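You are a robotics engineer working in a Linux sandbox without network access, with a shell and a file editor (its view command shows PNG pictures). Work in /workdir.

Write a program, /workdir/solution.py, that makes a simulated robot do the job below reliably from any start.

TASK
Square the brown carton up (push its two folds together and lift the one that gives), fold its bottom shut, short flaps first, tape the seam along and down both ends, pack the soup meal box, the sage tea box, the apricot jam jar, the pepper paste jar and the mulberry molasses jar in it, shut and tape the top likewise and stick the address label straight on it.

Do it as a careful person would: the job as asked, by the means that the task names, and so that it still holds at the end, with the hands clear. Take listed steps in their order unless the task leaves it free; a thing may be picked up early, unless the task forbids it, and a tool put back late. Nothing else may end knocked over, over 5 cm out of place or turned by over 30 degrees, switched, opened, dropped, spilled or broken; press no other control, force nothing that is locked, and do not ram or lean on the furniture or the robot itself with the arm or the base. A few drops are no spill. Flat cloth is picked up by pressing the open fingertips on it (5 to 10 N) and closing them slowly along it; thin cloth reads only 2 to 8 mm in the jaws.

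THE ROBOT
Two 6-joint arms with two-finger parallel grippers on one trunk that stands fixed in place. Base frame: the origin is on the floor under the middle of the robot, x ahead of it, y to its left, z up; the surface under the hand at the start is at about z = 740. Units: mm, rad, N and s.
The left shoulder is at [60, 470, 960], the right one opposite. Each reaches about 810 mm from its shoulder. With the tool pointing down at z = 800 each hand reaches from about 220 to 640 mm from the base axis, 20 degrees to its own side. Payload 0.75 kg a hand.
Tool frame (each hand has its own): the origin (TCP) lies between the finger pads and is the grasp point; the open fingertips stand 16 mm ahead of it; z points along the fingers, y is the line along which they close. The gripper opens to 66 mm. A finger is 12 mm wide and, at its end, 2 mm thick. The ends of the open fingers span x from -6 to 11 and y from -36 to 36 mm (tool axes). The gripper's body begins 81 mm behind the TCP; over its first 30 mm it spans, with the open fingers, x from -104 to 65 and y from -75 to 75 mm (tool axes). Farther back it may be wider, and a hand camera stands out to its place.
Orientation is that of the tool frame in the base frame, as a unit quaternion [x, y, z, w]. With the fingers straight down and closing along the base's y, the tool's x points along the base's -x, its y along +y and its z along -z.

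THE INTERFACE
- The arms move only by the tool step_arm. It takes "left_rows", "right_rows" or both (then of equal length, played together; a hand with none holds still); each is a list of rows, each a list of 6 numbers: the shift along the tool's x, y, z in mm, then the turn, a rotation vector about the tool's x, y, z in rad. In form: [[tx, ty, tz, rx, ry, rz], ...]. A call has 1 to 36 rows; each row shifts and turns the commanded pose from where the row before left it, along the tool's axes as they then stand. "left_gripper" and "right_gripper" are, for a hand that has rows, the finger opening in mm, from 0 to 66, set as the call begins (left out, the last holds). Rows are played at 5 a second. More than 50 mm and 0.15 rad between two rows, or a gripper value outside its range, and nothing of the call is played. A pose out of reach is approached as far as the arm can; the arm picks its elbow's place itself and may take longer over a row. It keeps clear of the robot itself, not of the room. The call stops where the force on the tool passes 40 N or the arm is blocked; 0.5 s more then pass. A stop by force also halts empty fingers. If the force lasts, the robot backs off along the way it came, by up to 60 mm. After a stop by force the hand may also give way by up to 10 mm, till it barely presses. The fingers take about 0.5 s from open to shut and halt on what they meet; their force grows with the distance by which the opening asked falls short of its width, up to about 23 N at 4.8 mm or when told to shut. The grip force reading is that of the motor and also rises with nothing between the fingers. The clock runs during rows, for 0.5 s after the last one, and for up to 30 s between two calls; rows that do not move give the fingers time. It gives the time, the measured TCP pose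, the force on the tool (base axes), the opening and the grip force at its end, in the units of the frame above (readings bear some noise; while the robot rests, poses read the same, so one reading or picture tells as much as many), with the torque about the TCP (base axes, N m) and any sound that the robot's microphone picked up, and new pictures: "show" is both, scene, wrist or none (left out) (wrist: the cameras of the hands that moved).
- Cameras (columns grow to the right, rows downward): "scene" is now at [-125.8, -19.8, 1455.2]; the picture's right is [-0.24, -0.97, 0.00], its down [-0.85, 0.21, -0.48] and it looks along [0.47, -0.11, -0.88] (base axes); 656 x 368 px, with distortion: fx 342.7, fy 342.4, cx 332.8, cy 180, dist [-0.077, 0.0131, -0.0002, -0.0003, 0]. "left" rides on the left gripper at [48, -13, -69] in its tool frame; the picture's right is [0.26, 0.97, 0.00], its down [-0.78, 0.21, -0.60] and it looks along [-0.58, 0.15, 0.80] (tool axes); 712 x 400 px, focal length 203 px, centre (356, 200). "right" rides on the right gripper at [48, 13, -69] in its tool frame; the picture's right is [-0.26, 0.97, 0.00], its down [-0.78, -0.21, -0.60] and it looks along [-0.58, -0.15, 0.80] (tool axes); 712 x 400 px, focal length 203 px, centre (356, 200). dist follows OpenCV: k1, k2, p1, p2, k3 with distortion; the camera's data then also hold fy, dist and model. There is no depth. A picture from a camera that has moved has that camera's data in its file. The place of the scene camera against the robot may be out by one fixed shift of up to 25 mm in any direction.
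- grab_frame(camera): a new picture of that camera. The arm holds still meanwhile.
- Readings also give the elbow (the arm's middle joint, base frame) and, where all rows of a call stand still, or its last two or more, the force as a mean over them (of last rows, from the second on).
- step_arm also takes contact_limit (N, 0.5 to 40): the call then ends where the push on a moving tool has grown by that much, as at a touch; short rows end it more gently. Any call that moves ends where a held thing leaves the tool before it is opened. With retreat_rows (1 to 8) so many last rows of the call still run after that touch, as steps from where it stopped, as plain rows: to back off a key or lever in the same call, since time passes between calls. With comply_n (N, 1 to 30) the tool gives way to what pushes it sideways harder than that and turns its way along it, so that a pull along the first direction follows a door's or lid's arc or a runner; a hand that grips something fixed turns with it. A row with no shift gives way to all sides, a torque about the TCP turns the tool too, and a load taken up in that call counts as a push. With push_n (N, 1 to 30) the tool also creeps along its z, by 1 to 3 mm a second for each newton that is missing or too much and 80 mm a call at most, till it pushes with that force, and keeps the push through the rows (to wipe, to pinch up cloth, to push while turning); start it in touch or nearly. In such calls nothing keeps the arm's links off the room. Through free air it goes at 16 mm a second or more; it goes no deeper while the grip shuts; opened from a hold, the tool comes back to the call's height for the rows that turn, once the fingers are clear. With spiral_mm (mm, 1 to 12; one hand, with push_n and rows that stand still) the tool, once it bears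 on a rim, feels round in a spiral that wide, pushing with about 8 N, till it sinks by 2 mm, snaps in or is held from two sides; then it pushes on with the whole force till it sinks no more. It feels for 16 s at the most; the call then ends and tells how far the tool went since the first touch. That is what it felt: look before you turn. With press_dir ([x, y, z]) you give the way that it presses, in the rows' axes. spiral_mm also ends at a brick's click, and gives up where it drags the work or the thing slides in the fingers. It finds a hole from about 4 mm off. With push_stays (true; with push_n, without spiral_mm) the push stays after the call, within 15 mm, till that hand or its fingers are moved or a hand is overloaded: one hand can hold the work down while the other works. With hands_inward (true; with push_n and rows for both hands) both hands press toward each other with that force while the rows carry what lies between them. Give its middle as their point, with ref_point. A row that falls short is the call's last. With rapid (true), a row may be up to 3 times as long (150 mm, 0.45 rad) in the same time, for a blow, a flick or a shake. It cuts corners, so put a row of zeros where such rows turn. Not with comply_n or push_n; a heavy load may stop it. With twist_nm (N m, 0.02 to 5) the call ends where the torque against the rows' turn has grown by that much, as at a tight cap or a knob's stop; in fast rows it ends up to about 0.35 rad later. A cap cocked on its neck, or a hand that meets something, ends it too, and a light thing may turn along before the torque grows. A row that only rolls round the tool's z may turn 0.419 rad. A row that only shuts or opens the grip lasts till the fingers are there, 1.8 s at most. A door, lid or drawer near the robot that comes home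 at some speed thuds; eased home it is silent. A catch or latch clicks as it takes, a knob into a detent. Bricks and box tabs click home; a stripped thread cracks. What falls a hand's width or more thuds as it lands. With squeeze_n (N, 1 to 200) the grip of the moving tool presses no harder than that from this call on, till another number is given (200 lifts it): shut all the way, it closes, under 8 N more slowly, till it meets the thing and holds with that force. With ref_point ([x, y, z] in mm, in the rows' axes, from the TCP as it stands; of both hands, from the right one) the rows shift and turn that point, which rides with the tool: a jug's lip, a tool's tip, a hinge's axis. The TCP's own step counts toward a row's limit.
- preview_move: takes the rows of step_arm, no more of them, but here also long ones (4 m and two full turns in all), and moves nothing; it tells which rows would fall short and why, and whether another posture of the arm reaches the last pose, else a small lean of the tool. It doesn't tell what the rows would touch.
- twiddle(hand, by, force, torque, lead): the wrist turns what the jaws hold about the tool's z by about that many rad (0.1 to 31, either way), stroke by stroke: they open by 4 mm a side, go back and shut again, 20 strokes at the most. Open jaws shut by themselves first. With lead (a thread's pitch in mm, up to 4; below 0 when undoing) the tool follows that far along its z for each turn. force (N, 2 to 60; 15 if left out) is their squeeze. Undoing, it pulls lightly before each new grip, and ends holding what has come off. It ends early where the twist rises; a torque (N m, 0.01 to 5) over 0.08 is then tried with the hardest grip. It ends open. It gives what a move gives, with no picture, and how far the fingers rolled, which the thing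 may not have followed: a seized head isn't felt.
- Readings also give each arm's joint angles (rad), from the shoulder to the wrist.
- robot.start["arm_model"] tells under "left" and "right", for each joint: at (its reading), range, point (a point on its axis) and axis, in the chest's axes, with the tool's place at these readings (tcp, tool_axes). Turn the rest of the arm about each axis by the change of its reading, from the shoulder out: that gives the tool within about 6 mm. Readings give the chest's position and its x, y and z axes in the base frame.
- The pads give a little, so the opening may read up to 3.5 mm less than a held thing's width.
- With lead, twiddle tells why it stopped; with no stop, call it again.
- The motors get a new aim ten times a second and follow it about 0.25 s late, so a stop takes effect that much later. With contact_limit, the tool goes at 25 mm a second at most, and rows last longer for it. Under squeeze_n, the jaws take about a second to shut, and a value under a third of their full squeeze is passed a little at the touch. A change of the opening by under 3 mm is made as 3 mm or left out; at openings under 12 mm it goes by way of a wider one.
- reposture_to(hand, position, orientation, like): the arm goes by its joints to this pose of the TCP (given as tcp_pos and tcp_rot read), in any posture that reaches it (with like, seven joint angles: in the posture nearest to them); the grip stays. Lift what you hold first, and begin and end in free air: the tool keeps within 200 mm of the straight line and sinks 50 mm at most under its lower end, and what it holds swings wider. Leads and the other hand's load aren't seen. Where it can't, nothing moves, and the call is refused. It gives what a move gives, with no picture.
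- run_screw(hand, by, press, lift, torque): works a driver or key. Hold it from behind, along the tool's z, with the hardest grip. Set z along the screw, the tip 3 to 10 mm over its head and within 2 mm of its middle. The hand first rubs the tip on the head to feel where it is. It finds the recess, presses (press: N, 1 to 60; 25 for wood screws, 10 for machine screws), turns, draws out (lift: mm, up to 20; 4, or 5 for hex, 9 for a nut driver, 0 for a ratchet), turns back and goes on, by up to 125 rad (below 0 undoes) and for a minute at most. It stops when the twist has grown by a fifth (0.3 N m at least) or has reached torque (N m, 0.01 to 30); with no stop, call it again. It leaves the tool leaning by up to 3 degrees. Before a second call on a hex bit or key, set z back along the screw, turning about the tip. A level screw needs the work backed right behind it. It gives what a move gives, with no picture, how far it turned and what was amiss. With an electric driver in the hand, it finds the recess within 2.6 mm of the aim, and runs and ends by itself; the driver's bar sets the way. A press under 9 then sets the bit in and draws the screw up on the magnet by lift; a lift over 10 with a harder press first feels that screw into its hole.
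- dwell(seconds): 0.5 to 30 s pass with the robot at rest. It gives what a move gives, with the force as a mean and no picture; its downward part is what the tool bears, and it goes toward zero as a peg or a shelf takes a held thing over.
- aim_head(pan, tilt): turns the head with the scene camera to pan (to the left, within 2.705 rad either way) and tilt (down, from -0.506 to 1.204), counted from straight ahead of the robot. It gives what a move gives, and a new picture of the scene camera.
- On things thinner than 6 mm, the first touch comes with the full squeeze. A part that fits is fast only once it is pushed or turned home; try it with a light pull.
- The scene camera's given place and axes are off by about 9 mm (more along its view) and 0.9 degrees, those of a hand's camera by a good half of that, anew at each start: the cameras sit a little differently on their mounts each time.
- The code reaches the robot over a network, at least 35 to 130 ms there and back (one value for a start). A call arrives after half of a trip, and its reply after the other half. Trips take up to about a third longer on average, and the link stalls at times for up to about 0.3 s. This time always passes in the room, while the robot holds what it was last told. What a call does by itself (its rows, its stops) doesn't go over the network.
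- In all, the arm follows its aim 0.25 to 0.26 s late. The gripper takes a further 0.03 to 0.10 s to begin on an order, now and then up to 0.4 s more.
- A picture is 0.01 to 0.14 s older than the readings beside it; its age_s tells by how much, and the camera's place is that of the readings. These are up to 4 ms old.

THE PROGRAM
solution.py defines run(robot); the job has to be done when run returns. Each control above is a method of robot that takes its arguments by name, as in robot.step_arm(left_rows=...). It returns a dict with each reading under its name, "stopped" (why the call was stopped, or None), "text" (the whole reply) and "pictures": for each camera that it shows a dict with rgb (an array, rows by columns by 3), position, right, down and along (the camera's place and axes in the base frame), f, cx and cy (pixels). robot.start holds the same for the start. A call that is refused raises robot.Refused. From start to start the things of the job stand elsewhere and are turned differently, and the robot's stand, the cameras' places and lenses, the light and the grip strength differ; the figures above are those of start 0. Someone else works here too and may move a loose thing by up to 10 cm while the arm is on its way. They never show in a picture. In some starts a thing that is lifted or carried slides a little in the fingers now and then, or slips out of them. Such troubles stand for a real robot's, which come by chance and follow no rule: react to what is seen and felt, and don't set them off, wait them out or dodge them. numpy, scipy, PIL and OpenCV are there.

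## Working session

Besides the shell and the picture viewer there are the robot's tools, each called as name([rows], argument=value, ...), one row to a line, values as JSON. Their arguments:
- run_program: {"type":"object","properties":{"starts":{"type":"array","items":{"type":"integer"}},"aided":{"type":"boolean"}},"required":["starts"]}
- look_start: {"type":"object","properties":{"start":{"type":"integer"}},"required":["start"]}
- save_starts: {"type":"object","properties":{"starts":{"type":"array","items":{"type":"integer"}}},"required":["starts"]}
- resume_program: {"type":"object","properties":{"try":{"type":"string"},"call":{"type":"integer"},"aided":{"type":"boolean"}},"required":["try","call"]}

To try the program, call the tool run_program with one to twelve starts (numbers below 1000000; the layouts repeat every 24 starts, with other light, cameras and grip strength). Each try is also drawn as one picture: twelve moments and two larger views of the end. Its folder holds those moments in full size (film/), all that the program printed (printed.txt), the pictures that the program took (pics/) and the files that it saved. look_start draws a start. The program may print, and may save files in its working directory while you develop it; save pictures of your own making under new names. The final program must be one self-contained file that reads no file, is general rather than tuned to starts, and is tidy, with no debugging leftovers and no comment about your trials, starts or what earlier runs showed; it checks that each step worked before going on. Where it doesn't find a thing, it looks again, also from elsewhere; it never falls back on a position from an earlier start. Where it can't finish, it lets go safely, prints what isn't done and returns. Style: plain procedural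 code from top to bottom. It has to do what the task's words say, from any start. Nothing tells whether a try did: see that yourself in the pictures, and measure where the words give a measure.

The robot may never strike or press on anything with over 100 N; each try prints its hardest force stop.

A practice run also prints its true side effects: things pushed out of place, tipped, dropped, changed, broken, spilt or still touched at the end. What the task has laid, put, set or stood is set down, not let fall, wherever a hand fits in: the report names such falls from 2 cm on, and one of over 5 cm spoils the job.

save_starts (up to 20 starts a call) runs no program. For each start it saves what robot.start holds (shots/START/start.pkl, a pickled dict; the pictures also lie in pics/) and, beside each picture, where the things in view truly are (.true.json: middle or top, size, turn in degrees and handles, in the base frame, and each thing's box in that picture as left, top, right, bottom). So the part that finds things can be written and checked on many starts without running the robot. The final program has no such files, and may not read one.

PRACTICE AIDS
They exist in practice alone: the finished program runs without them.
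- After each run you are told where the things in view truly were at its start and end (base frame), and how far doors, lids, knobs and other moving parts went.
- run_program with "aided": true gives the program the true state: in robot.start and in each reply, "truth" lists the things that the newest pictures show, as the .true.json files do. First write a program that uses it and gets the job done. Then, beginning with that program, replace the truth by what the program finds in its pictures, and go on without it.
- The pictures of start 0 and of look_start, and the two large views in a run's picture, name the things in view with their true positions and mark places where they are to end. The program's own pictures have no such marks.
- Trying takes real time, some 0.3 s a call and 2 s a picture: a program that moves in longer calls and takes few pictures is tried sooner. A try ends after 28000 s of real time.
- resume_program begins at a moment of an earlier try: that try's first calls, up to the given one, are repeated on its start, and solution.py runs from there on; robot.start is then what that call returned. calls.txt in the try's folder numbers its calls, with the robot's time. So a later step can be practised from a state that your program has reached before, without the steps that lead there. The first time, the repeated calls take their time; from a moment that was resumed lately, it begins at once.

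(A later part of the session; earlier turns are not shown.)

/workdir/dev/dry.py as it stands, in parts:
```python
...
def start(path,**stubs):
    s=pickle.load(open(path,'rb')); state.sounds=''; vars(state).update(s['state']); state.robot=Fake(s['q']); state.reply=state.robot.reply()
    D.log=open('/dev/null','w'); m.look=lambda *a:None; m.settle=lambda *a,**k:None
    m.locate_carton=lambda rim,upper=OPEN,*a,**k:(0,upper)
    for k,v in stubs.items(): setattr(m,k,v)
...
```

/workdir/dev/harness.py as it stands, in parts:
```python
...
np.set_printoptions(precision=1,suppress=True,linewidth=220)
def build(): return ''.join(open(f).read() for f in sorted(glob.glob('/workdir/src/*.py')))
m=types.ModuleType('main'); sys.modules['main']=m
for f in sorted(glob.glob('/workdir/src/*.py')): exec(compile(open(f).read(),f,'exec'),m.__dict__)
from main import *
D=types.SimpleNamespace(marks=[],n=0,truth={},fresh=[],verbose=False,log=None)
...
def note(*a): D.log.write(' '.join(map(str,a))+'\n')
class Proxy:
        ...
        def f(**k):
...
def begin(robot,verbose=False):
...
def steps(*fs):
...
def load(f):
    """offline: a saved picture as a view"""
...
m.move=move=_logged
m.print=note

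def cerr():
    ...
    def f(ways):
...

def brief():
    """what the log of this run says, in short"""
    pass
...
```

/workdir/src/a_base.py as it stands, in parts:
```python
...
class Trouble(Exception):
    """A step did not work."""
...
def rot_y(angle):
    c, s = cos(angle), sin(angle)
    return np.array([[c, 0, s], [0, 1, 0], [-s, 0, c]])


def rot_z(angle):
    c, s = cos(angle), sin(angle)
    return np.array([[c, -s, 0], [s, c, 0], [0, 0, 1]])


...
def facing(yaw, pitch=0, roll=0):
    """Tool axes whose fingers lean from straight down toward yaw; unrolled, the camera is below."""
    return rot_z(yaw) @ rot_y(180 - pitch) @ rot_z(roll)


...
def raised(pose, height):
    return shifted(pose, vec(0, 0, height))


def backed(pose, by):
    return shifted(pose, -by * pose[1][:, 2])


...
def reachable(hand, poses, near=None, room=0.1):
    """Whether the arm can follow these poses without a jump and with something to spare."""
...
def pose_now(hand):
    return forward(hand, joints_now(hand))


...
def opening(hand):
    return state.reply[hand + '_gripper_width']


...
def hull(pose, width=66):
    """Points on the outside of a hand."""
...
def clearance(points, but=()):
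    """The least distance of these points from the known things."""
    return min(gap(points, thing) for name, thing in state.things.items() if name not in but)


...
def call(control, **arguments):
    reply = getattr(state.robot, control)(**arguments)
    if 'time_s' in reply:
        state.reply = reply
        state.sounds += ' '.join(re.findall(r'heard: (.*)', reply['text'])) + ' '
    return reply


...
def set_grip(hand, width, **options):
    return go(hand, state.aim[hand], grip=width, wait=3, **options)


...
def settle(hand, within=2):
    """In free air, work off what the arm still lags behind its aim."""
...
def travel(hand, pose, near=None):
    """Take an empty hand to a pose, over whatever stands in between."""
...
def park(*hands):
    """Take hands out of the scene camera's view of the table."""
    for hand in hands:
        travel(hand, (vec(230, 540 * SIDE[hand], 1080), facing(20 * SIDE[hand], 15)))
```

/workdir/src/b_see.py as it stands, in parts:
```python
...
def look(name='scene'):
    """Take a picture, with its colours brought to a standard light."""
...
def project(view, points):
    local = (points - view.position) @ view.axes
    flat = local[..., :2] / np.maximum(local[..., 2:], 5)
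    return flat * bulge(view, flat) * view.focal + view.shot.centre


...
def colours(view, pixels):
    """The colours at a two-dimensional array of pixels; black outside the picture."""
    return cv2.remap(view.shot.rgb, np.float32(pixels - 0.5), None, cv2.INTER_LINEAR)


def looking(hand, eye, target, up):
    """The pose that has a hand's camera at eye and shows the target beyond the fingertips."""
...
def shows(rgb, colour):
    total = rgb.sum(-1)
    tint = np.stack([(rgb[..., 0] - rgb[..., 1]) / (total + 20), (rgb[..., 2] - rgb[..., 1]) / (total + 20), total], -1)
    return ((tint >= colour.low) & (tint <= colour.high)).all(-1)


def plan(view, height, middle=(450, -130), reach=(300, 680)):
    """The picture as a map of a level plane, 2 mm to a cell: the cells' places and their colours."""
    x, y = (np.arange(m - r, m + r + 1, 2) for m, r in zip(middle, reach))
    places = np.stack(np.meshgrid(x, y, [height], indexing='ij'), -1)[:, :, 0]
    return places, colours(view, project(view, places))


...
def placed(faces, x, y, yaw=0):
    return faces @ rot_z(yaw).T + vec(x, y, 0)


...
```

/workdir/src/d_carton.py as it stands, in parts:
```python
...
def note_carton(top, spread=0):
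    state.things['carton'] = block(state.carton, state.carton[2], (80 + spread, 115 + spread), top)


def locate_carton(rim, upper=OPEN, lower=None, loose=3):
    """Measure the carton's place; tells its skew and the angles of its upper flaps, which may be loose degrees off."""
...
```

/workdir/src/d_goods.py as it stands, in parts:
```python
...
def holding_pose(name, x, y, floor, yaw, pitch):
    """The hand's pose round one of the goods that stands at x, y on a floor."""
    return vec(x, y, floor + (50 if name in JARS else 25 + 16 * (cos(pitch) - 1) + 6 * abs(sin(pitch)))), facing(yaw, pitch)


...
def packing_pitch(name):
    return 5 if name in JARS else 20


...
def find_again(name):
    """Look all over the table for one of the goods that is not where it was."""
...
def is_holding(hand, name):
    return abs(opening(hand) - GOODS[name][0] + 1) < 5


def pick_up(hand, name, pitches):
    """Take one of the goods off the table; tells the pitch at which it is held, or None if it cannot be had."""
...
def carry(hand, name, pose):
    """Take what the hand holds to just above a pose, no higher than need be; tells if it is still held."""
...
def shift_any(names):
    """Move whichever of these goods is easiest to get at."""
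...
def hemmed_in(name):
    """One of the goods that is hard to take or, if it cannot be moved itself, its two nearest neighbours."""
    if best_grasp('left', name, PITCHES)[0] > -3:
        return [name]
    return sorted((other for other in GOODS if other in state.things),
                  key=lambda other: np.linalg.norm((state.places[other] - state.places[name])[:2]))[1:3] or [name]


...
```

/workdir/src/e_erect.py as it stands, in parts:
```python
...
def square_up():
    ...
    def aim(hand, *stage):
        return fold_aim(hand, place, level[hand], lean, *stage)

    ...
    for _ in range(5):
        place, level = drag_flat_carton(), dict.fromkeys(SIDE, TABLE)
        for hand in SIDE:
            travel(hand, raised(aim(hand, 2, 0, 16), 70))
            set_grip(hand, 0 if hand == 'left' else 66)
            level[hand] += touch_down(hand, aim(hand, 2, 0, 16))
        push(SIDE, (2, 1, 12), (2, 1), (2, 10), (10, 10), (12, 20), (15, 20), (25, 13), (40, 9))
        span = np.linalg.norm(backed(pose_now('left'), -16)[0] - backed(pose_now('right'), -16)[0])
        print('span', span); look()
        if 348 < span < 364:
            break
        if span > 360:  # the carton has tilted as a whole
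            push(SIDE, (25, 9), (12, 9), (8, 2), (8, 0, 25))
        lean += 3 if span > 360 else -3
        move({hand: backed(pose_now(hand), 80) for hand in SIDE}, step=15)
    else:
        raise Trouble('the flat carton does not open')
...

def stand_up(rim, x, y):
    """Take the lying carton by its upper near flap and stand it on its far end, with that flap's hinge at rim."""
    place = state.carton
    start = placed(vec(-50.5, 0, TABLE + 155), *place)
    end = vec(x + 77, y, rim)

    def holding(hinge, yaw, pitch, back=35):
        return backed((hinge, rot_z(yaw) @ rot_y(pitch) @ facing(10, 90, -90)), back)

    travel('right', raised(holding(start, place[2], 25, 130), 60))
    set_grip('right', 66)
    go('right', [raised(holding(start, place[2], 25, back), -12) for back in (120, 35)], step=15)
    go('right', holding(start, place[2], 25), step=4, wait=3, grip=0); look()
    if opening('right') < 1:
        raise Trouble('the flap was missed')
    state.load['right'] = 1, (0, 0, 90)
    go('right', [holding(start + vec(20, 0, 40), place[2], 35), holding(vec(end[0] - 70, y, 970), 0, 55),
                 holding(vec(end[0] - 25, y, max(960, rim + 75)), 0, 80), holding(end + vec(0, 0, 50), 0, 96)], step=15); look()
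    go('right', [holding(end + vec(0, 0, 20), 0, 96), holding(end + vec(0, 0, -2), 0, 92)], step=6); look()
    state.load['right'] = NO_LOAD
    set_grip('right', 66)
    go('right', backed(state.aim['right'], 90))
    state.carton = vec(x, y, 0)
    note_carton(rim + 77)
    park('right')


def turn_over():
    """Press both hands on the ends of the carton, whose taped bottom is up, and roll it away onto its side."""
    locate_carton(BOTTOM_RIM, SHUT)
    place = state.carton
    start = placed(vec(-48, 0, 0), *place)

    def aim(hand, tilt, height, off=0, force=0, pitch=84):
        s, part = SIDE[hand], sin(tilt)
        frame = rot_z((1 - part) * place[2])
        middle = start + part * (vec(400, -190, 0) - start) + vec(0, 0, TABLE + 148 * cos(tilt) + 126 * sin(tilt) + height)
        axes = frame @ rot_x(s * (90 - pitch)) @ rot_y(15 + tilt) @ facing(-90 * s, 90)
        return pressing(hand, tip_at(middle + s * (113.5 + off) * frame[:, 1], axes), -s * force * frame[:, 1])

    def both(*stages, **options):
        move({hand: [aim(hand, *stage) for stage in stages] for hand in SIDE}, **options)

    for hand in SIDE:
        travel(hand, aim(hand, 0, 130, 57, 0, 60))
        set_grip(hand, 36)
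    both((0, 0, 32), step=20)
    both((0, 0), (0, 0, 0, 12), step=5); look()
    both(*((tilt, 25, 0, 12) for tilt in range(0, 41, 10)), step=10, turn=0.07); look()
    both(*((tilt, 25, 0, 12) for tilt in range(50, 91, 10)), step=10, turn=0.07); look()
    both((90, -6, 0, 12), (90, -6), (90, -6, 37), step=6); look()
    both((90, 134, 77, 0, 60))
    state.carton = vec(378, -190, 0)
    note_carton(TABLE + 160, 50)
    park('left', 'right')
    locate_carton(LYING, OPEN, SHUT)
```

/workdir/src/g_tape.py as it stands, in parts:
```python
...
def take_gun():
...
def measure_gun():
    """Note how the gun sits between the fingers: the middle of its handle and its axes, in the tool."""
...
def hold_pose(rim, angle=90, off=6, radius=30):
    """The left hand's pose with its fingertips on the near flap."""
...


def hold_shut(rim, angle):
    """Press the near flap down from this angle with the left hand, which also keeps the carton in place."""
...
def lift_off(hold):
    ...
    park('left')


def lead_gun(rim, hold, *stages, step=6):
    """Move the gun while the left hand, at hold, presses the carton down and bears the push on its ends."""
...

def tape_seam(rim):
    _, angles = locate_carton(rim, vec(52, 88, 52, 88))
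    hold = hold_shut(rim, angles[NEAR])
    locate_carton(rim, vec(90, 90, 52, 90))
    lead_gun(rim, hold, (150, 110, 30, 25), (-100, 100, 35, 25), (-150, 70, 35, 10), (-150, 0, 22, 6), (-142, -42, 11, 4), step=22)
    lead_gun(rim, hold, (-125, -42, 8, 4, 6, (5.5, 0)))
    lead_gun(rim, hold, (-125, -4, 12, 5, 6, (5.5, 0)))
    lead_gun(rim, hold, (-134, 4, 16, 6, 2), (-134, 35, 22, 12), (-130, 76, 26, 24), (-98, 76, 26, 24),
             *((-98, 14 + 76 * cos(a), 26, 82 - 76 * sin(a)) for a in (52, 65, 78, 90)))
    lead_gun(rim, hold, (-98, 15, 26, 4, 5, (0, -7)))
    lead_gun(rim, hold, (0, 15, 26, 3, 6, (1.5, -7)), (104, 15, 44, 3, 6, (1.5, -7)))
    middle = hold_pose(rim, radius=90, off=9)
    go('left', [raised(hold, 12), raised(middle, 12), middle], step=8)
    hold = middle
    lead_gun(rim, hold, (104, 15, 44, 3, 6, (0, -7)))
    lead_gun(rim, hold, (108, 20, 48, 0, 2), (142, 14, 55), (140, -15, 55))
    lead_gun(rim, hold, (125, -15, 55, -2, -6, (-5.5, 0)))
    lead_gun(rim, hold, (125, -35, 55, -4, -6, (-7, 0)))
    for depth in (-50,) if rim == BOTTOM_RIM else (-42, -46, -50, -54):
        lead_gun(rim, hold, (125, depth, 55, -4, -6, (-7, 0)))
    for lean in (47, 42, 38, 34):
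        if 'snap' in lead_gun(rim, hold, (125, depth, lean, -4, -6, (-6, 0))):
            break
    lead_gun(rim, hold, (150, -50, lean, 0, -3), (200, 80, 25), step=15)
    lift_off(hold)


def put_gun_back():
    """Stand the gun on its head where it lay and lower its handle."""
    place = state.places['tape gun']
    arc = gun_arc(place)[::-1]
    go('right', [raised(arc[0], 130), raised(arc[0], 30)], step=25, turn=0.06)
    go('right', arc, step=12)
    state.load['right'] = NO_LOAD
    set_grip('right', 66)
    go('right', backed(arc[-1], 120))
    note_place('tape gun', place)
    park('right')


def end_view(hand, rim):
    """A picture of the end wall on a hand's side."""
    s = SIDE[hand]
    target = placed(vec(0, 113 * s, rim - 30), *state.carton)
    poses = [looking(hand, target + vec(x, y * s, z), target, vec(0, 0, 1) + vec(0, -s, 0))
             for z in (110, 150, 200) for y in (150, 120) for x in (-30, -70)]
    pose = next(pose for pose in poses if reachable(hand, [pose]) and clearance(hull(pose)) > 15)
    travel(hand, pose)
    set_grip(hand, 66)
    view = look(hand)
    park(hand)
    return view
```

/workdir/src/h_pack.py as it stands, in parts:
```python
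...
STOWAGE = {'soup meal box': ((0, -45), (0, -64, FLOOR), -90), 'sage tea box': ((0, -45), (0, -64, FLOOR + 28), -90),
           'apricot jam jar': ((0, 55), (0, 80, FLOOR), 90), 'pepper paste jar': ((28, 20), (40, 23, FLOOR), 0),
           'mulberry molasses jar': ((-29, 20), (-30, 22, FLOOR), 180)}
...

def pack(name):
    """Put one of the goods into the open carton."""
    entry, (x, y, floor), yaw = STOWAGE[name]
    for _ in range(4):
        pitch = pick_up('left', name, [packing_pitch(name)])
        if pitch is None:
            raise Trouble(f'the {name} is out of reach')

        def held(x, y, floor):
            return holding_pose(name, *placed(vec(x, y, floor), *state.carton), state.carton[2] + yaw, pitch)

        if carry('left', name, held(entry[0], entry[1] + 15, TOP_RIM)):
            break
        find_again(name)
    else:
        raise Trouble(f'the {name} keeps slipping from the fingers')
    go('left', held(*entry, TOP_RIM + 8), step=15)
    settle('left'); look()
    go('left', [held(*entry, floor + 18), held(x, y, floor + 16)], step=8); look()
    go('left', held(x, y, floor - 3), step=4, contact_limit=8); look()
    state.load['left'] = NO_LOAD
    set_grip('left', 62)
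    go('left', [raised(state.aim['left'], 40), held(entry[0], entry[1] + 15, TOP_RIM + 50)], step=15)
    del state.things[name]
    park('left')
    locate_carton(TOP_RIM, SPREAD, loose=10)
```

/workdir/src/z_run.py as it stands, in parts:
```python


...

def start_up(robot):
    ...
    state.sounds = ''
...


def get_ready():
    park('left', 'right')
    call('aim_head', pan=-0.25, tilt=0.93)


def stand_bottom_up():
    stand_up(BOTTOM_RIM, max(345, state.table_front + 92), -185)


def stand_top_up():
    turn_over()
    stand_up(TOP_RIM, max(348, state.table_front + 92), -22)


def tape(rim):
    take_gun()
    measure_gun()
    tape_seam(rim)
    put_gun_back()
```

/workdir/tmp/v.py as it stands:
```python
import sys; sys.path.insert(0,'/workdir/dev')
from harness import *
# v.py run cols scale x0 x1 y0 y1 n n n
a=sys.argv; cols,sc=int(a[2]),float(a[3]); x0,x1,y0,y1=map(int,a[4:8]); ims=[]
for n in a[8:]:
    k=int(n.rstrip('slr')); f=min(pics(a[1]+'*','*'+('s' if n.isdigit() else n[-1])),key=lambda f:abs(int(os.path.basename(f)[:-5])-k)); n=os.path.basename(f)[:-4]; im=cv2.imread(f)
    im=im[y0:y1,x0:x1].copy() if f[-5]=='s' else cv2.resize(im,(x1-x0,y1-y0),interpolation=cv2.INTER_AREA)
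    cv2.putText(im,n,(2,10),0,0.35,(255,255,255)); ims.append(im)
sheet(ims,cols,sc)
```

```bash
cd /workdir && sed -i 's/; look()$/; peek()/' src/*.py && sed -i "s/^\( *\)print(/\1note(/" src/*.py && python3 - <<'E'
p='src/g_tape.py'; s=open(p).read()
a=s.index('def tape_seam'); b=s.index('def put_gun_back')
s=s[:a]+'''def tape_seam(rim, angle):
    """Roll the tape up the left end, along the seam and down the right end, and cut it there."""
    _, angles = locate_carton(rim, vec(angle, 88, angle, 88))
    hold = hold_shut(rim, angles[NEAR])
    locate_carton(rim, vec(90, 90, angle, 90))
    lead_gun(rim, hold, (150, 110, 30, 25), (-100, 100, 35, 25), (-150, 70, 35, 10), (-150, 0, 22, 6), (-142, -42, 11, 4), step=22)
    lead_gun(rim, hold, (-125, -42, 8, 4, 6, (5.5, 0)))
    lead_gun(rim, hold, (-125, -4, 12, 5, 6, (5.5, 0)))
    lead_gun(rim, hold, (-134, 4, 16, 6, 2), (-134, 35, 22, 12), (-130, 76, 26, 24), (-98, 76, 26, 24),
             *((-98, 14 + 76 * cos(a), 26, 82 - 76 * sin(a)) for a in (52, 65, 78, 90)))
    lead_gun(rim, hold, (-98, 15, 26, 4, 5, (0, -7)))
    lead_gun(rim, hold, (0, 15, 26, 3, 6, (1.5, -7)), (104, 15, 44, 3, 6, (1.5, -7)))
    middle = hold_pose(rim, radius=90, off=9)
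    go('left', [raised(hold, 12), raised(middle, 12), middle], step=8)
    hold, depth = middle, -50 if rim == BOTTOM_RIM else -45
    lead_gun(rim, hold, (104, 15, 44, 3, 6, (0, -7)))
    lead_gun(rim, hold, (108, 20, 48, 0, 2), (142, 14, 55), (140, -15, 55))
    lead_gun(rim, hold, (125, -15, 55, -2, -6, (-5.5, 0)))
    lead_gun(rim, hold, (125, -35, 55, -4, -6, (-7, 0)), (125, depth, 55, -4, -6, (-7, 0)))
    for lean in (47, 42, 38, 34, 30, 26):
        if lead_gun(rim, hold, (125, depth, lean, -4, -6, (-6, 0))).strip().endswith('snap'):
            break
    lead_gun(rim, hold, (150, depth, lean, 0, -3), (200, 80, 25), step=15)
    lift_off(hold)


'''+s[b:]
a=s.index('def end_view')
s=s[:a]+'''def end_view(hand, rim):
    """A picture of the end wall on a hand's side."""
    s = SIDE[hand]
    target = placed(vec(0, 113 * s, rim - 30), *state.carton)
    poses = [looking(hand, target + vec(x, y * s, z), target, vec(0, -s, 1))
             for z in (110, 150, 200) for y in (150, 120) for x in (-30, -70)]
    travel(hand, next((pose for pose in poses if reachable(hand, [pose]) and clearance(hull(pose)) > 15), poses[-1]))
    set_grip(hand, 66)
    view = look(hand)
    park(hand)
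    return view


def is_taped(rim):
    """Whether the cameras see tape all along the seam and down both ends."""
    def covers(view, line):
        spots = placed(np.array([line + vec(x, 0, 0) for x in (-10, 0, 10)]), *state.carton)
        note('      taped', shows(colours(view, project(view, spots)), TAPE).any(0).mean())
        return shows(colours(view, project(view, spots)), TAPE).any(0).mean() > 0.85

    locate_carton(rim, SHUT)
    return covers(look(), np.linspace((0, -100, rim + 4), (0, 100, rim + 4), 41)) and all(
        covers(end_view(hand, rim), np.linspace((0, 114 * s, rim - 6), (0, 114 * s, rim - 30), 13)) for hand, s in SIDE.items())


def tape(rim):
    for angle in (52, 90, 90):
        take_gun()
        measure_gun()
        tape_seam(rim, angle)
        put_gun_back()
        if is_taped(rim):
            return
    raise Trouble('the tape does not stick')
'''
open(p,'w').write(s)

p='src/h_pack.py'; s=open(p).read()
a=s.index('def pack(')
s=s[:a]+'''def stow(name, pitch):
    """Carry what the left hand holds into the carton; tells if it stayed in the fingers till it was over the carton."""
    def held(x, y, floor):
        return holding_pose(name, *placed(vec(x, y, floor), *state.carton), state.carton[2] + yaw, pitch)

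    entry, (x, y, floor), yaw = STOWAGE[name]
    if not carry('left', name, held(entry[0], entry[1] + 15, TOP_RIM)):
        return False
    go('left', held(*entry, TOP_RIM + 8), step=15)
    settle('left')
    if is_holding('left', name) and not go('left', [held(*entry, floor + 18), held(x, y, floor + 16)], step=8):
        go('left', held(x, y, floor - 3), step=4, contact_limit=8); peek()
    state.load['left'] = NO_LOAD
    set_grip('left', 62)
    go('left', [raised(state.aim['left'], 40), held(entry[0], entry[1] + 15, TOP_RIM + 50)], step=15)
    return True


def is_packed(name):
    """Whether the top of one of the goods shows at its place in the carton."""
    x, y, floor = STOWAGE[name][1]
    _, rgb = plan(look(), floor + GOODS[name][2], placed(vec(x, y, 0), *state.carton)[:2], (20, 20))
    return np.any([shows(rgb, colour) for colour in ([GOLD] if name in JARS else [CREAM, WHITE, SAGE])], 0).mean() > 0.2


def pack(name):
    """Put one of the goods into the open carton."""
    for _ in range(5):
        pitch = pick_up('left', name, [packing_pitch(name)])
        if pitch is None:
            shift_any(hemmed_in(name))
            continue
        stowed = stow(name, pitch)
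        state.load['left'] = NO_LOAD
        park('left')
        locate_carton(TOP_RIM, SPREAD, loose=10)
        if stowed and is_packed(name):
            del state.things[name]
            return
        find_again(name)
    raise Trouble(f'the {name} cannot be packed')
'''
open(p,'w').write(s)

p='src/e_erect.py'; s=open(p).read()
a=s.index('def stand_up'); b=s.index('def turn_over')
s=s[:a]+'''def stand_up(rim, x, y):
    """Take the lying carton by its upper near flap and stand it on its far end, with that flap's hinge at rim."""
    def holding(hinge, yaw, pitch, back=35):
        return backed((hinge, rot_z(yaw) @ rot_y(pitch) @ facing(10, 90, -90)), back)

    for _ in range(3):
        yaw, start = state.carton[2], placed(vec(-50.5, 0, TABLE + 155), *state.carton)
        before = raised(holding(start, yaw, 25, 130), 60)
        travel('right', before)
        set_grip('right', 66)
        go('right', [raised(holding(start, yaw, 25, back), -12) for back in (120, 35)], step=15)
        go('right', holding(start, yaw, 25), step=4, wait=3, grip=0); peek()
        if opening('right') > 1.5:
            break
        set_grip('right', 66)
        go('right', [holding(start, yaw, 25, 120), before], step=15)
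        park('right')
        locate_carton(LYING, OPEN, SHUT if rim == TOP_RIM else OPEN)
    else:
        raise Trouble('the carton cannot be taken by its flap')
    end = vec(x + 77, y, rim)
    state.load['right'] = 1, (0, 0, 90)
    go('right', [holding(start + vec(20, 0, 40), yaw, 35), holding(vec(end[0] - 70, y, 970), 0, 55),
                 holding(vec(end[0] - 25, y, max(960, rim + 75)), 0, 80), holding(end + vec(0, 0, 50), 0, 96)], step=15); peek()
    go('right', [holding(end + vec(0, 0, 20), 0, 96), holding(end + vec(0, 0, -2), 0, 92)], step=6); peek()
    state.load['right'] = NO_LOAD
    set_grip('right', 66)
    go('right', backed(state.aim['right'], 90))
    state.carton = vec(x, y, 0)
    note_carton(rim + 77)
    park('right')


'''+s[b:]
open(p,'w').write(s)

p='src/z_run.py'; s=open(p).read()
a=s.index('def get_ready')
s=s[:a]+'''def get_ready():
    park('left', 'right')
    call('aim_head', pan=-0.25, tilt=0.93)


def stand_bottom_up():
    stand_up(BOTTOM_RIM, max(345, state.table_front + 92), -185)


def stand_top_up():
    stand_up(TOP_RIM, max(348, state.table_front + 92), -22)


def let_go():
    """Put down what the hands hold and take them clear."""
    for hand in SIDE:
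        try:
            if hand == 'right' and 'tape gun' in state.places and 'tape gun' not in state.things:
                go(hand, raised(pose_now(hand), 120), step=15)
                put_gun_back()
            elif state.load[hand][0]:
                go(hand, raised(pose_now(hand), TABLE + 20 - pose_now(hand)[0][2]), step=5, contact_limit=8)
        except (Trouble, state.robot.Refused) as trouble:
            print(f'The {hand} hand could not put down what it holds: {trouble}.')
        state.load[hand] = NO_LOAD
        call('step_arm', **{hand + '_rows': [[0] * 6] * 3 + [[0, 0, -20, 0, 0, 0]] * 4, hand + '_gripper': 66})


# What a step is there for, the step, and its arguments.
JOB = [
    ('find the things', get_ready), ('find the things', calibrate), ('find the things', survey),
    ('make room for the carton', clear_goods),
    ('square the carton up', square_up), ('square the carton up', stand_bottom_up),
    ('fold the bottom shut', fold_shut, BOTTOM_RIM), ('tape the bottom', tape, BOTTOM_RIM),
    ('turn the carton over', turn_over), ('turn the carton over', stand_top_up), ('spread the top flaps', spread_flaps),
    *((f'pack the {name}', pack, name) for name in GOODS),
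    ('shut the top', push_carton, 'left', -180, SPREAD), ('shut the top', fold_shut, TOP_RIM),
    ('tape the top', tape, TOP_RIM), ('stick the label on', stick_label)]


def run(robot):
    start_up(robot)
    for done, (_, step, *arguments) in enumerate(JOB):
        try:
            step(*arguments)
        except (Trouble, robot.Refused) as trouble:
            let_go()
            print(f'Stopped: {trouble}. Not done:', ', '.join(dict.fromkeys(aim for aim, *_ in JOB[done:])) + '.')
            return
    print('The carton is taped at both ends, packed and labelled.')
'''
open(p,'w').write(s)

p='dev/harness.py'; s=open(p).read()
a=s.index('def brief')
s=s[:a]+'''m.note=note
m.peek=lambda: look() if D.truth and getattr(D,'peek',True) else None
def FROM(name='get_ready',to=None):
    J=[tuple(j[1:]) for j in m.JOB]; names=[f[0].__name__+''.join('_%s'%str(a)[:4] for a in f[1:2]) for f in J]
    return J[names.index(name):names.index(to)+1 if to else None]
'''
s=s.replace("m.print=note\n","")
s=s.replace("def build(): return ''.join(open(f).read() for f in sorted(glob.glob('/workdir/src/*.py')))",
"""def build():
    s=''.join(open(f).read() for f in sorted(glob.glob('/workdir/src/*.py')))
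    return re.sub(r'(?m)^ *note\\(.*\\n','',s.replace('; peek()',''))""")
open(p,'w').write(s)
s=open('dev/dry.py').read().replace("m.look=lambda *a:None;","m.look=m.peek=lambda *a:None;"); open('dev/dry.py','w').write(s)
E
grep -n "note(" src/*.py
cat > solution.py <<'E'
import sys; sys.path.insert(0,'/workdir/dev')
from harness import *
def run(robot):
    begin(robot); steps(*FROM())
E
python3 -c "
import sys; sys.path.insert(0,'dev')
from harness import *
print(len(FROM()), len(build()))"
```

```text
src/d_carton.py:51:        note('      share %.2f' % share)
src/e_erect.py:74:        note('span', span); peek()
src/g_tape.py:168:        note('      taped', shows(colours(view, project(view, spots)), TAPE).any(0).mean())
src/i_label.py:75:        note('hanging', seen[:3] - goal, seen[3:], share)
src/i_label.py:127:    note('label', seen - goal, share)
20 80659
```

run_program(starts=[1,2,3,4], aided=true)

```text
start 1: the program ran to its end; ended at 307 s after 174 calls; force stops 0; side effects: pc carton is still touched; pc carton right bottom is still touched; pc carton front bottom is still touched; picture: runs/126_start1/film.png
truly, at the start (base frame, mm): brown carton middle [395.0, -125.0, 742.0], turned -90.0 degrees; soup meal box middle [389.0, 46.0, 754.0], turned 100.0 degrees; brown carton inside top [350.0, -125.0, 818.0], turned -90.0 degrees; sage tea box middle [405.0, 160.0, 753.0], turned -90.0 degrees; apricot jam jar middle [375.0, 254.0, 770.0], turned 74.0 degrees; pepper paste jar middle [564.0, -27.0, 770.0], turned -94.0 degrees; mulberry molasses jar middle [284.0, 251.0, 770.0], turned -175.0 degrees; address label middle [520.0, 85.0, 815.0], turned -90.0 degrees; brown carton left wall middle [395.0, -90.0, 748.0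], turned to 2.0 degrees (shut 90.0, open 0.0); brown carton left bottom flap middle [310.0, -90.0, 748.0], turned to 0.0 degrees (shut 90.0, open 0.0); brown carton left top flap middle [480.0, -90.0, 748.0], turned to 0.0 degrees (shut 90.0, open 0.0); brown carton front bottom flap middle [306.0, -125.0, 742.0], turned to 0.0 degrees (shut 90.0, open 0.0); brown carton front top flap middle [484.0, -125.0, 742.0], turned to 0.0 degrees (shut 90.0, open 0.0); brown carton back wall middle [395.0, -275.0, 751.0], turned to 178.0 degrees (shut 90.0, open 0.0); brown carton back bottom flap middle [306.0, -275.0, 751.0], turned to 0.0 degrees (shut 90.0, open 0.0); brown carton back top flap middle [484.0, -275.0, 751.0], turned to 0.0 degrees (shut 90.0, open 0.0)
truly, at the end (base frame, mm): brown carton middle [331.0, -194.0, 892.0], turned -106.0 degrees; soup meal box middle [586.0, 432.0, 754.0], turned 90.0 degrees; sage tea box middle [487.0, 434.0, 753.0], turned -90.0 degrees; apricot jam jar middle [375.0, 254.0, 770.0], turned 74.0 degrees; pepper paste jar middle [387.0, 435.0, 770.0], turned -124.0 degrees; mulberry molasses jar middle [284.0, 251.0, 770.0], turned -175.0 degrees; address label middle [520.0, 85.0, 815.0], turned -90.0 degrees; brown carton front bottom flap middle [345.0, -201.0, 979.0], turned to 3.0 degrees (shut 90.0, open 0.0); brown carton right bottom flap middle [390.0, -285.0, 925.0], turned to 88.8 degrees (shut 90.0, open 0.0); brown carton right wall middle [375.0, -319.0, 877.0], turned to 91.9 degrees (shut 90.0, open 0.0); brown carton left wall middle [436.0, -104.0, 885.0], turned to 91.9 degrees (shut 90.0, open 0.0); brown carton left bottom flap middle [446.0, -116.0, 968.0], turned to 8.6 degrees (shut 90.0, open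 0.0); brown carton front top flap middle [318.0, -187.0, 804.0], turned to -1.5 degrees (shut 90.0, open 0.0); brown carton left top flap middle [424.0, -97.0, 801.0], turned to 0.0 degrees (shut 90.0, open 0.0); brown carton back bottom flap middle [499.0, -238.0, 955.0], turned to -13.3 degrees (shut 90.0, open 0.0); brown carton back wall middle [479.0, -229.0, 869.0], turned to 88.1 degrees (shut 90.0, open 0.0)
truly, parts that move: brown carton left wall turns from 90 (shut) to 0 (open) degrees: 2 at the start, 2 to 135.1 on the way, 91.9 at the end; brown carton left bottom flap turns from 90 (shut) to 0 (open) degrees: 0 at the start, 0 to 22.6 on the way, 8.6 at the end; brown carton left top flap turns from 90 (shut) to 0 (open) degrees: 0 at the start, 0 to 0 on the way, 0 at the end; brown carton front bottom flap turns from 90 (shut) to 0 (open) degrees: 0 at the start, -6 to 3 on the way, 3 at the end; brown carton front top flap turns from 90 (shut) to 0 (open) degrees: 0 at the start, -11.8 to 2.4 on the way, -1.5 at the end; brown carton back wall turns from 90 (shut) to 0 (open) degrees: 178 at the start, 45 to 178 on the way, 88.1 at the end; brown carton back bottom flap turns from 90 (shut) to 0 (open) degrees: 0 at the start, -31.8 to 0 on the way, -13.3 at the end; brown carton back top flap turns from 90 (shut) to 0 (open) degrees: 0 at the start, -2.5 to 0.1 on the way, -2.5 at the end
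#173 fold_short_flaps.both l[308 -91 931] F[ 0 -2  0] w50 r[ 323 -258  971] F[2 0 2] w51 STOP stopped in row 18 (right hand): the arm was blocked; the commanded pos
FAILED fold_shut Trouble('the short flaps do not go down') [('fold_shut', 103), ('fold_short_flaps', 58), ('both', 51)]

start 2: the program ran to its end; ended at 361 s after 206 calls; force stops 0; side effects: pc carton front top is still touched; picture: runs/126_start2/film.png
truly, at the start (base frame, mm): brown carton middle [462.0, -178.0, 742.0], turned -61.0 degrees; soup meal box middle [467.0, 75.0, 754.0], turned 82.0 degrees; brown carton inside top [423.0, -200.0, 818.0], turned -61.0 degrees; sage tea box middle [364.0, 56.0, 753.0], turned 161.0 degrees; apricot jam jar middle [447.0, 167.0, 770.0], turned -81.0 degrees; pepper paste jar middle [564.0, 270.0, 770.0], turned 8.0 degrees; mulberry molasses jar middle [408.0, 289.0, 770.0], turned -156.0 degrees; address label middle [646.0, 110.0, 815.0], turned -62.0 degrees; brown carton left bottom flap middle [371.0, -189.0, 748.0], turned to 0.0 degrees (shut 90.0, open 0.0); brown carton front bottom flap middle [385.0, -221.0, 742.0], turned to 0.0 degrees (shut 90.0, open 0.0); brown carton left wall middle [445.0, -147.0, 748.0], turned to 2.0 degrees (shut 90.0, open 0.0); brown carton left top flap middle [519.0, -106.0, 748.0], turned to 0.0 degrees (shut 90.0, open 0.0); brown carton front top flap middle [540.0, -135.0, 742.0], turned to 0.0 degrees (shut 90.0, open 0.0); brown carton back bottom flap middle [458.0, -352.0, 751.0], turned to 0.0 degrees (shut 90.0, open 0.0); brown carton back wall middle [535.0, -309.0, 751.0], turned to 178.0 degrees (shut 90.0, open 0.0); label feeder middle [669.0, 122.0, 777.0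], turned -62.0 degrees
truly, at the end (base frame, mm): brown carton middle [293.0, -212.0, 863.0], turned -89.0 degrees; soup meal box middle [488.0, 431.0, 754.0], turned 90.0 degrees; sage tea box middle [385.0, 431.0, 753.0], turned -88.0 degrees; apricot jam jar middle [585.0, 431.0, 770.0], turned -35.0 degrees; pepper paste jar middle [564.0, 270.0, 770.0], turned 8.0 degrees; mulberry molasses jar middle [408.0, 289.0, 770.0], turned -156.0 degrees; address label middle [646.0, 110.0, 815.0], turned -62.0 degrees; brown carton right wall middle [309.0, -369.0, 805.0], turned to 52.0 degrees (shut 90.0, open 0.0); brown carton right top flap middle [228.0, -364.0, 781.0], turned to 12.6 degrees (shut 90.0, open 0.0); brown carton right bottom flap middle [392.0, -361.0, 820.0], turned to 12.8 degrees (shut 90.0, open 0.0); brown carton front top flap middle [206.0, -213.0, 843.0], turned to -0.7 degrees (shut 90.0, open 0.0); brown carton front bottom flap middle [379.0, -210.0, 883.0], turned to 0.6 degrees (shut 90.0, open 0.0); brown carton back wall middle [322.0, -304.0, 745.0], turned to 128.0 degrees (shut 90.0, open 0.0); brown carton back bottom flap middle [410.0, -302.0, 757.0], turned to -11.8 degrees (shut 90.0, open 0.0); red tape gun middle [514.0, -507.0, 769.0], turned 10.0 degrees
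truly, parts that move: brown carton left bottom flap turns from 90 (shut) to 0 (open) degrees: 0 at the start, -1.9 to 1.4 on the way, -1.3 at the end; brown carton front bottom flap turns from 90 (shut) to 0 (open) degrees: 0 at the start, -11.1 to 5.8 on the way, 0.6 at the end; brown carton left wall turns from 90 (shut) to 0 (open) degrees: 2 at the start, 2 to 135.1 on the way, 52 at the end; brown carton left top flap turns from 90 (shut) to 0 (open) degrees: 0 at the start, -56.3 to 0 on the way, -23.5 at the end; brown carton front top flap turns from 90 (shut) to 0 (open) degrees: 0 at the start, -7.7 to 1.4 on the way, -0.7 at the end; brown carton back bottom flap turns from 90 (shut) to 0 (open) degrees: 0 at the start, -35.6 to 0 on the way, -11.8 at the end; brown carton back wall turns from 90 (shut) to 0 (open) degrees: 178 at the start, 45 to 178 on the way, 128 at the end; brown carton back top flap turns from 90 (shut) to 0 (open) degrees: 0 at the start, -69.3 to 1.9 on the way, -69.3 at the end
#163 fold_shut.leave_short_flap r[ 344 -320  957] F[0 0 1] w40 STOP stopped in row 7 (left hand): the held thing left the tool; the comman
FAILED fold_shut Trouble('the carton is not as it should be') [('fold_shut', 110), ('_loc', 129), ('locate_carton', 58)]

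start 3: the program ran to its end; ended at 222 s after 148 calls; force stops 0; side effects: none; picture: runs/126_start3/film.png
truly, at the start (base frame, mm): soup meal box middle [485.0, 230.0, 754.0], turned 58.0 degrees; brown carton inside top [436.0, -172.0, 818.0], turned -121.0 degrees; sage tea box middle [405.0, 124.0, 753.0], turned -106.0 degrees; apricot jam jar middle [323.0, -24.0, 770.0], turned -71.0 degrees; pepper paste jar middle [474.0, 19.0, 770.0], turned 57.0 degrees; mulberry molasses jar middle [321.0, 260.0, 770.0], turned -96.0 degrees; address label middle [595.0, 72.0, 815.0], turned -61.0 degrees; brown carton front bottom flap middle [398.0, -150.0, 742.0], turned to 0.0 degrees (shut 90.0, open 0.0); brown carton left bottom flap middle [419.0, -122.0, 748.0], turned to 0.0 degrees (shut 90.0, open 0.0); brown carton back bottom flap middle [321.0, -279.0, 751.0], turned to 0.0 degrees (shut 90.0, open 0.0); label feeder middle [617.0, 85.0, 777.0], turned -61.0 degrees; brown carton left wall middle [492.0, -165.0, 748.0], turned to 2.0 degrees (shut 90.0, open 0.0); brown carton back wall middle [398.0, -324.0, 751.0], turned to 178.0 degrees (shut 90.0, open 0.0)
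truly, at the end (base frame, mm): brown carton middle [489.0, -240.0, 742.0], turned -145.0 degrees; soup meal box middle [485.0, 230.0, 754.0], turned 58.0 degrees; brown carton inside top [464.0, -203.0, 818.0], turned -145.0 degrees; sage tea box middle [489.0, 397.0, 753.0], turned -92.0 degrees; apricot jam jar middle [587.0, 395.0, 770.0], turned -11.0 degrees; pepper paste jar middle [386.0, 398.0, 770.0], turned 87.0 degrees; mulberry molasses jar middle [321.0, 260.0, 770.0], turned -96.0 degrees; address label middle [595.0, 72.0, 815.0], turned -61.0 degrees; brown carton back wall middle [366.0, -325.0, 751.0], turned to 178.0 degrees (shut 90.0, open 0.0); brown carton right top flap middle [385.0, -415.0, 744.0], turned to 0.0 degrees (shut 90.0, open 0.0); brown carton back top flap middle [416.0, -398.0, 751.0], turned to 0.0 degrees (shut 90.0, open 0.0); brown carton back bottom flap middle [315.0, -252.0, 751.0], turned to 0.0 degrees (shut 90.0, open 0.0); brown carton front top flap middle [540.0, -313.0, 742.0], turned to -0.0 degrees (shut 90.0, open 0.0); brown carton front bottom flap middle [439.0, -167.0, 742.0], turned to -0.0 degrees (shut 90.0, open 0.0); brown carton left wall middle [518.0, -220.0, 748.0], turned to 2.0 degrees (shut 90.0, open 0.0); red tape gun middle [464.0, -556.0, 769.0], turned 10.0 degrees
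truly, parts that move: brown carton front bottom flap turns from 90 (shut) to 0 (open) degrees: 0 at the start, 0 to 0 on the way, -0 at the end; brown carton left bottom flap turns from 90 (shut) to 0 (open) degrees: 0 at the start, 0 to 0 on the way, 0 at the end; brown carton back bottom flap turns from 90 (shut) to 0 (open) degrees: 0 at the start, 0 to 0 on the way, 0 at the end; brown carton left wall turns from 90 (shut) to 0 (open) degrees: 2 at the start, 2 to 2 on the way, 2 at the end; brown carton back wall turns from 90 (shut) to 0 (open) degrees: 178 at the start, 178 to 178 on the way, 178 at the end; brown carton back top flap turns from 90 (shut) to 0 (open) degrees: 0 at the start, 0 to 0 on the way, 0 at the end; brown carton left top flap turns from 90 (shut) to 0 (open) degrees: 0 at the start, 0 to 0 on the way, 0 at the end; brown carton front top flap turns from 90 (shut) to 0 (open) degrees: 0 at the start, 0 to 0 on the way, -0 at the end
FAILED square_up Trouble('the flat carton cannot be slid into place') [('square_up', 67), ('drag_flat_carton', 36)]

start 4: the program ran to its end; ended at 256 s after 153 calls; force stops 0; side effects: pc carton is still touched; pc carton right bottom is still touched; pc carton front bottom is still touched; picture: runs/126_start4/film.png
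truly, at the start (base frame, mm): brown carton middle [344.0, -171.0, 742.0], turned -62.0 degrees; soup meal box middle [406.0, 44.0, 754.0], turned -85.0 degrees; brown carton inside top [305.0, -193.0, 818.0], turned -62.0 degrees; sage tea box middle [533.0, 246.0, 753.0], turned -175.0 degrees; apricot jam jar middle [290.0, 29.0, 770.0], turned -85.0 degrees; pepper paste jar middle [372.0, 189.0, 770.0], turned -111.0 degrees; mulberry molasses jar middle [348.0, 314.0, 770.0], turned -172.0 degrees; address label middle [520.0, 62.0, 815.0], turned -112.0 degrees; brown carton left wall middle [328.0, -140.0, 748.0], turned to 2.0 degrees (shut 90.0, open 0.0); brown carton left top flap middle [403.0, -100.0, 748.0], turned to 0.0 degrees (shut 90.0, open 0.0); brown carton front top flap middle [423.0, -129.0, 742.0], turned to 0.0 degrees (shut 90.0, open 0.0); brown carton left bottom flap middle [253.0, -181.0, 748.0], turned to 0.0 degrees (shut 90.0, open 0.0); brown carton front bottom flap middle [266.0, -213.0, 742.0], turned to 0.0 degrees (shut 90.0, open 0.0); brown carton back wall middle [415.0, -304.0, 751.0], turned to 178.0 degrees (shut 90.0, open 0.0); brown carton back top flap middle [493.0, -262.0, 751.0], turned to 0.0 degrees (shut 90.0, open 0.0); label feeder middle [544.0, 53.0, 777.0], turned -112.0 degrees
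truly, at the end (base frame, mm): brown carton middle [327.0, -205.0, 892.0], turned -108.0 degrees; soup meal box middle [399.0, 433.0, 754.0], turned -90.0 degrees; sage tea box middle [533.0, 246.0, 753.0], turned -175.0 degrees; apricot jam jar middle [499.0, 431.0, 770.0], turned 6.0 degrees; pepper paste jar middle [579.0, 433.0, 770.0], turned -65.0 degrees; mulberry molasses jar middle [348.0, 314.0, 770.0], turned -172.0 degrees; address label middle [520.0, 62.0, 815.0], turned -112.0 degrees; brown carton front bottom flap middle [343.0, -214.0, 979.0], turned to 4.1 degrees (shut 90.0, open 0.0); brown carton right bottom flap middle [383.0, -298.0, 922.0], turned to 91.1 degrees (shut 90.0, open 0.0); brown carton right wall middle [366.0, -331.0, 875.0], turned to 92.4 degrees (shut 90.0, open 0.0); brown carton left bottom flap middle [442.0, -142.0, 963.0], turned to 27.2 degrees (shut 90.0, open 0.0); brown carton front top flap middle [313.0, -197.0, 805.0], turned to -1.5 degrees (shut 90.0, open 0.0); brown carton back bottom flap middle [493.0, -254.0, 952.0], turned to -10.5 degrees (shut 90.0, open 0.0); brown carton left top flap middle [422.0, -111.0, 801.0], turned to 0.4 degrees (shut 90.0, open 0.0); brown carton back wall middle [473.0, -244.0, 867.0], turned to 87.6 degrees (shut 90.0, open 0.0); brown carton right top flap middle [354.0, -322.0, 791.0], turned to 1.4 degrees (shut 90.0, open 0.0)
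truly, parts that move: brown carton left wall turns from 90 (shut) to 0 (open) degrees: 2 at the start, 2 to 135.1 on the way, 92.4 at the end; brown carton left top flap turns from 90 (shut) to 0 (open) degrees: 0 at the start, 0 to 0.4 on the way, 0.4 at the end; brown carton front top flap turns from 90 (shut) to 0 (open) degrees: 0 at the start, -10.4 to 1.3 on the way, -1.5 at the end; brown carton left bottom flap turns from 90 (shut) to 0 (open) degrees: 0 at the start, 0 to 33.5 on the way, 27.2 at the end; brown carton front bottom flap turns from 90 (shut) to 0 (open) degrees: 0 at the start, -8 to 4.2 on the way, 4.1 at the end; brown carton back wall turns from 90 (shut) to 0 (open) degrees: 178 at the start, 45 to 178 on the way, 87.6 at the end; brown carton back top flap turns from 90 (shut) to 0 (open) degrees: 0 at the start, 0 to 0.1 on the way, 0.1 at the end; brown carton back bottom flap turns from 90 (shut) to 0 (open) degrees: 0 at the start, -27.4 to 0 on the way, -10.5 at the end
#152 fold_short_flaps.both l[305 -99 931] F[ 2 -3  0] w50 r[ 323 -263  968] F[ 4 -1  1] w49 STOP stopped in row 18 (right hand): the arm was blocked (hand on something
FAILED fold_shut Trouble('the short flaps do not go down') [('fold_shut', 103), ('fold_short_flaps', 58), ('both', 51)]
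```

```bash
cd /workdir; ./lg 126_start1 stand_bottom_up | cut -c1-170 | head -7; ./lg 126_start4 stand_bottom_up | cut -c1-170 | head -6; ./lg 126_start2 stand_bottom_up | cut -c1-170 | head -16;  ./lg 126_start3 clear_goods | cut -c1-150 | grep -v touch_down | head -12
```

```text
== stand_bottom_up: call 165 => C[275, -173, 866] y-91 t90 bB-2
 share 0.90
 carton [348. -177. -1.] skew -3 [-0. 4. -2. -3.] cerr [-3.8 -3.1 -0.2]
#171 both l[299 -73 934] F[-2 18 18] w66 r[286 -270 944] F[2 -5 29] w66 lag [30 9 23] [24 -3 24] => C[281, -174, 865] y-85 t90 bB-31 fB-6 fT-11 lB22 rB60
#173 both l[308 -91 931] F[0 -2 0] w50 r[323 -258 971] F[2 0 2] w51 STOP 18 (right hand): the arm was blocked; the commanded pos lag [0 0 0] [0 0 0]
FAILED fold_shut Trouble('the short flaps do not go down') [('fold_shut', 103), ('fold_short_flaps', 58), ('both', 51)]
== failed: call 173 => C[331, -194, 892] y-106 t99 bB-13 bT-2 fB3 lB8 rB88
== stand_bottom_up: call 144 => C[270, -176, 866] y-90 t90 bB-2
 share 0.86
 carton [348. -182. 0.] skew -5 [2. 3. -3. -2.] cerr [0.8 -6.2 0. ]
#150 both l[294 -85 946] F[-2 14 22] w66 r[286 -275 943] F[0 -10 33] w66 lag [28 4 35] [22 -2 24] => C[275, -183, 865] y-84 t90 bB-27 fB-8 fT-10 lB33 rB62
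#152 both l[305 -99 931] F[2 -3 0] w50 r[323 -263 968] F[4 -1 1] w49 STOP 18 (right hand): the arm was blocked (hand on something lag [0 0 0] [0 0 0]
FAILED fold_shut Trouble('the short flaps do not go down') [('fold_shut', 103), ('fold_short_flaps', 58), ('both', 51)]
== stand_bottom_up: call 148 => C[307, -170, 866] y-89 t90 bB-2
 share 0.83
 carton [378. -180. 1.] skew -5 [-0. -3. -1. -0.] cerr [-6.5 -10.7 0. ]
#154 both l[298 -87 913] F[0 -1 2] w66 r[308 -270 942] F[-1 -2 28] w66 lag [4 1 2] [13 2 22] => C[311, -172, 866] y-70 t90 bB-8 bT1 fB-6 fT-7 rB13
#156 both l[350 -82 912] F[-5 15 -5] w55 r[365 -271 975] F[4 -7 31] w46 lag [14 15 -21] [28 -9 35] => C[328, -176, 888] y-95 t122 bB-35 fB-11 lT-56 rB32
#158 both l[343 -91 922] F[0 3 2] w35 r[357 -273 942] F[5 -3 5] w36 lag [4 3 -5] [16 -8 9] => C[294, -168, 914] y-98 t166 bB-20 fB-4 lT-24 rB23
#160 both l[342 -90 920] F[0 1 2] w28 r[354 -274 933] F[3 0 2] w26 lag [1 2 -2] [11 -7 4] => C[294, -166, 906] y-98 t162 bB-20 fB-5 lT-24 rB21
#162 leave_short_flap r[353 -272 940] F[5 -7 -8] w41 lag [8 -9 -2]
#163 leave_short_flap r[344 -320 957] F[0 0 1] w40 STOP 7 (left hand): the held thing left the tool; the comman
#164 leave_short_flap r[344 -363 1031] F[0 1 -4] w40 lag [-1 0 -1] lag [-1 0 -1] => C[305, -181, 891] y-88 t160 lT-24 rB15
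#169 bend_long_flaps r[470 -189 987] F[11 3 0] w0 lag [0 0 0]
#170 bend_long_flaps r[409 -199 913] F[0 2 3] w0 lag [1 -1 1] => C[303, -204, 890] y-86 t168 bB-9 fB3 lT-24
#172 leave_short_flap l[336 -98 936] F[-2 1 -7] w41 lag [-6 -1 -6]
#173 leave_short_flap l[340 1 1037] F[4 -6 -2] w40 lag [-2 -1 5] => C[293, -212, 863] y-89 t167 bB-11 rB12
#179 bend_long_flaps l[315 -131 983] F[1 0 2] w0 lag [0 1 0]
#180 bend_long_flaps l[336 -126 914] F[1 -1 3] w0 lag [-2 1 -1] => C[293, -212, 863] y-89 t167 bB-11 lT-23 rB12
== clear_goods: call 97
#106 drag_flat_carton r[309 -352 769] F[4 1 -3] w0 lag [0 1 4]
#107 drag_flat_carton r[308 -350 844] F[-1 0 -5] w0 lag [-1 2 5]
#116 drag_flat_carton r[315 -353 768] F[-5 -4 6] w0 lag [3 -1 2]
#117 drag_flat_carton r[317 -353 841] F[0 -1 -4] w0 lag [2 0 3]
#126 drag_flat_carton r[311 -352 768] F[-4 -4 2] w0 lag [-2 -1 2]
#127 drag_flat_carton r[311 -354 841] F[0 -2 -5] w0 lag [0 -2 3]
#136 drag_flat_carton r[315 -350 768] F[-4 -3 4] w0 lag [2 2 2]
#137 drag_flat_carton r[317 -348 841] F[-1 -1 -3] w0 lag [2 2 3]
#146 drag_flat_carton r[316 -354 768] F[-5 -3 6] w0 lag [2 -3 2]
#147 drag_flat_carton r[318 -355 841] F[-1 1 -4] w0 lag [2 -1 3]
FAILED square_up Trouble('the flat carton cannot be slid into place') [('square_up', 67), ('drag_flat_carton', 36)]
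```

```bash
cd /workdir && ls runs/126_start1/im | tail -8 | tr '\n' ' '; sed -n '/== stand_bottom_up/,$p' runs/126_start1/log.txt | cut -c1-150 | head -12; sed -n 1,12p runs/124_start1/log.txt | cut -c1-150;  python3 tmp/v.py 126_start1 2 2 200 460 60 280 166 172
```

```text
162s.pkl 162s.png 166s.pkl 166s.png 172s.pkl 172s.png 174s.pkl 174s.png == stand_bottom_up: call 165
#166 views_from_elsewhere.look C[275, -173, 866] y-91 t90 bB-2 rW84
      share 0.90
      carton [ 348. -177.   -1.] skew -3 [-0.  4. -2. -3.] cerr [-3.8 -3.1 -0.2]
#167 travel.swing l[ 270  -10 1041] F[-3  6  0] w0
#168 fold_short_flaps.set_grip l[ 271  -11 1041] F[-2  4 -1] w66
      lag [ 0 -1  0]
#169 travel.swing r[ 263 -351 1037] F[ 1 -1  2] w66
#170 fold_short_flaps.set_grip r[ 263 -351 1037] F[-1 -1  2] w66
      lag [-1  0  0]
#171 fold_short_flaps.both l[299 -73 934] F[-2 18 18] w66 r[ 286 -270  944] F[ 2 -5 29] w66
      lag [30  9 23] [24 -3 24]
#160 views_from_elsewhere.look C[274, -176, 866] y-91 t90 bB-2 rW85
      share 0.87
      carton [ 348. -179.   -1.] skew -3 [-2. -0. -2. -3.] cerr [-2.5 -3.4  0.3]
#161 travel.swing l[ 268   -7 1039] F[-3  5  0] w0
#162 fold_short_flaps.set_grip l[ 270   -9 1041] F[-1  4  0] w66
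      lag [ 1 -1  2]
#163 travel.swing r[ 264 -353 1038] F[ 2 -1  3] w66
#164 fold_short_flaps.set_grip r[ 264 -352 1038] F[ 0 -1  2] w66
      lag [-1  1  0]
#165 fold_short_flaps.both l[272 -87 923] F[ 1 -2  7] w66 r[ 264 -268  924] F[1 2 7] w66
      lag [ 5 -2 11] [1 1 5]
#166 fold_short_flaps.look C[273, -176, 866] y-91 t90 bB-5 bW92 fT1 lB107 lW87 rB100
```

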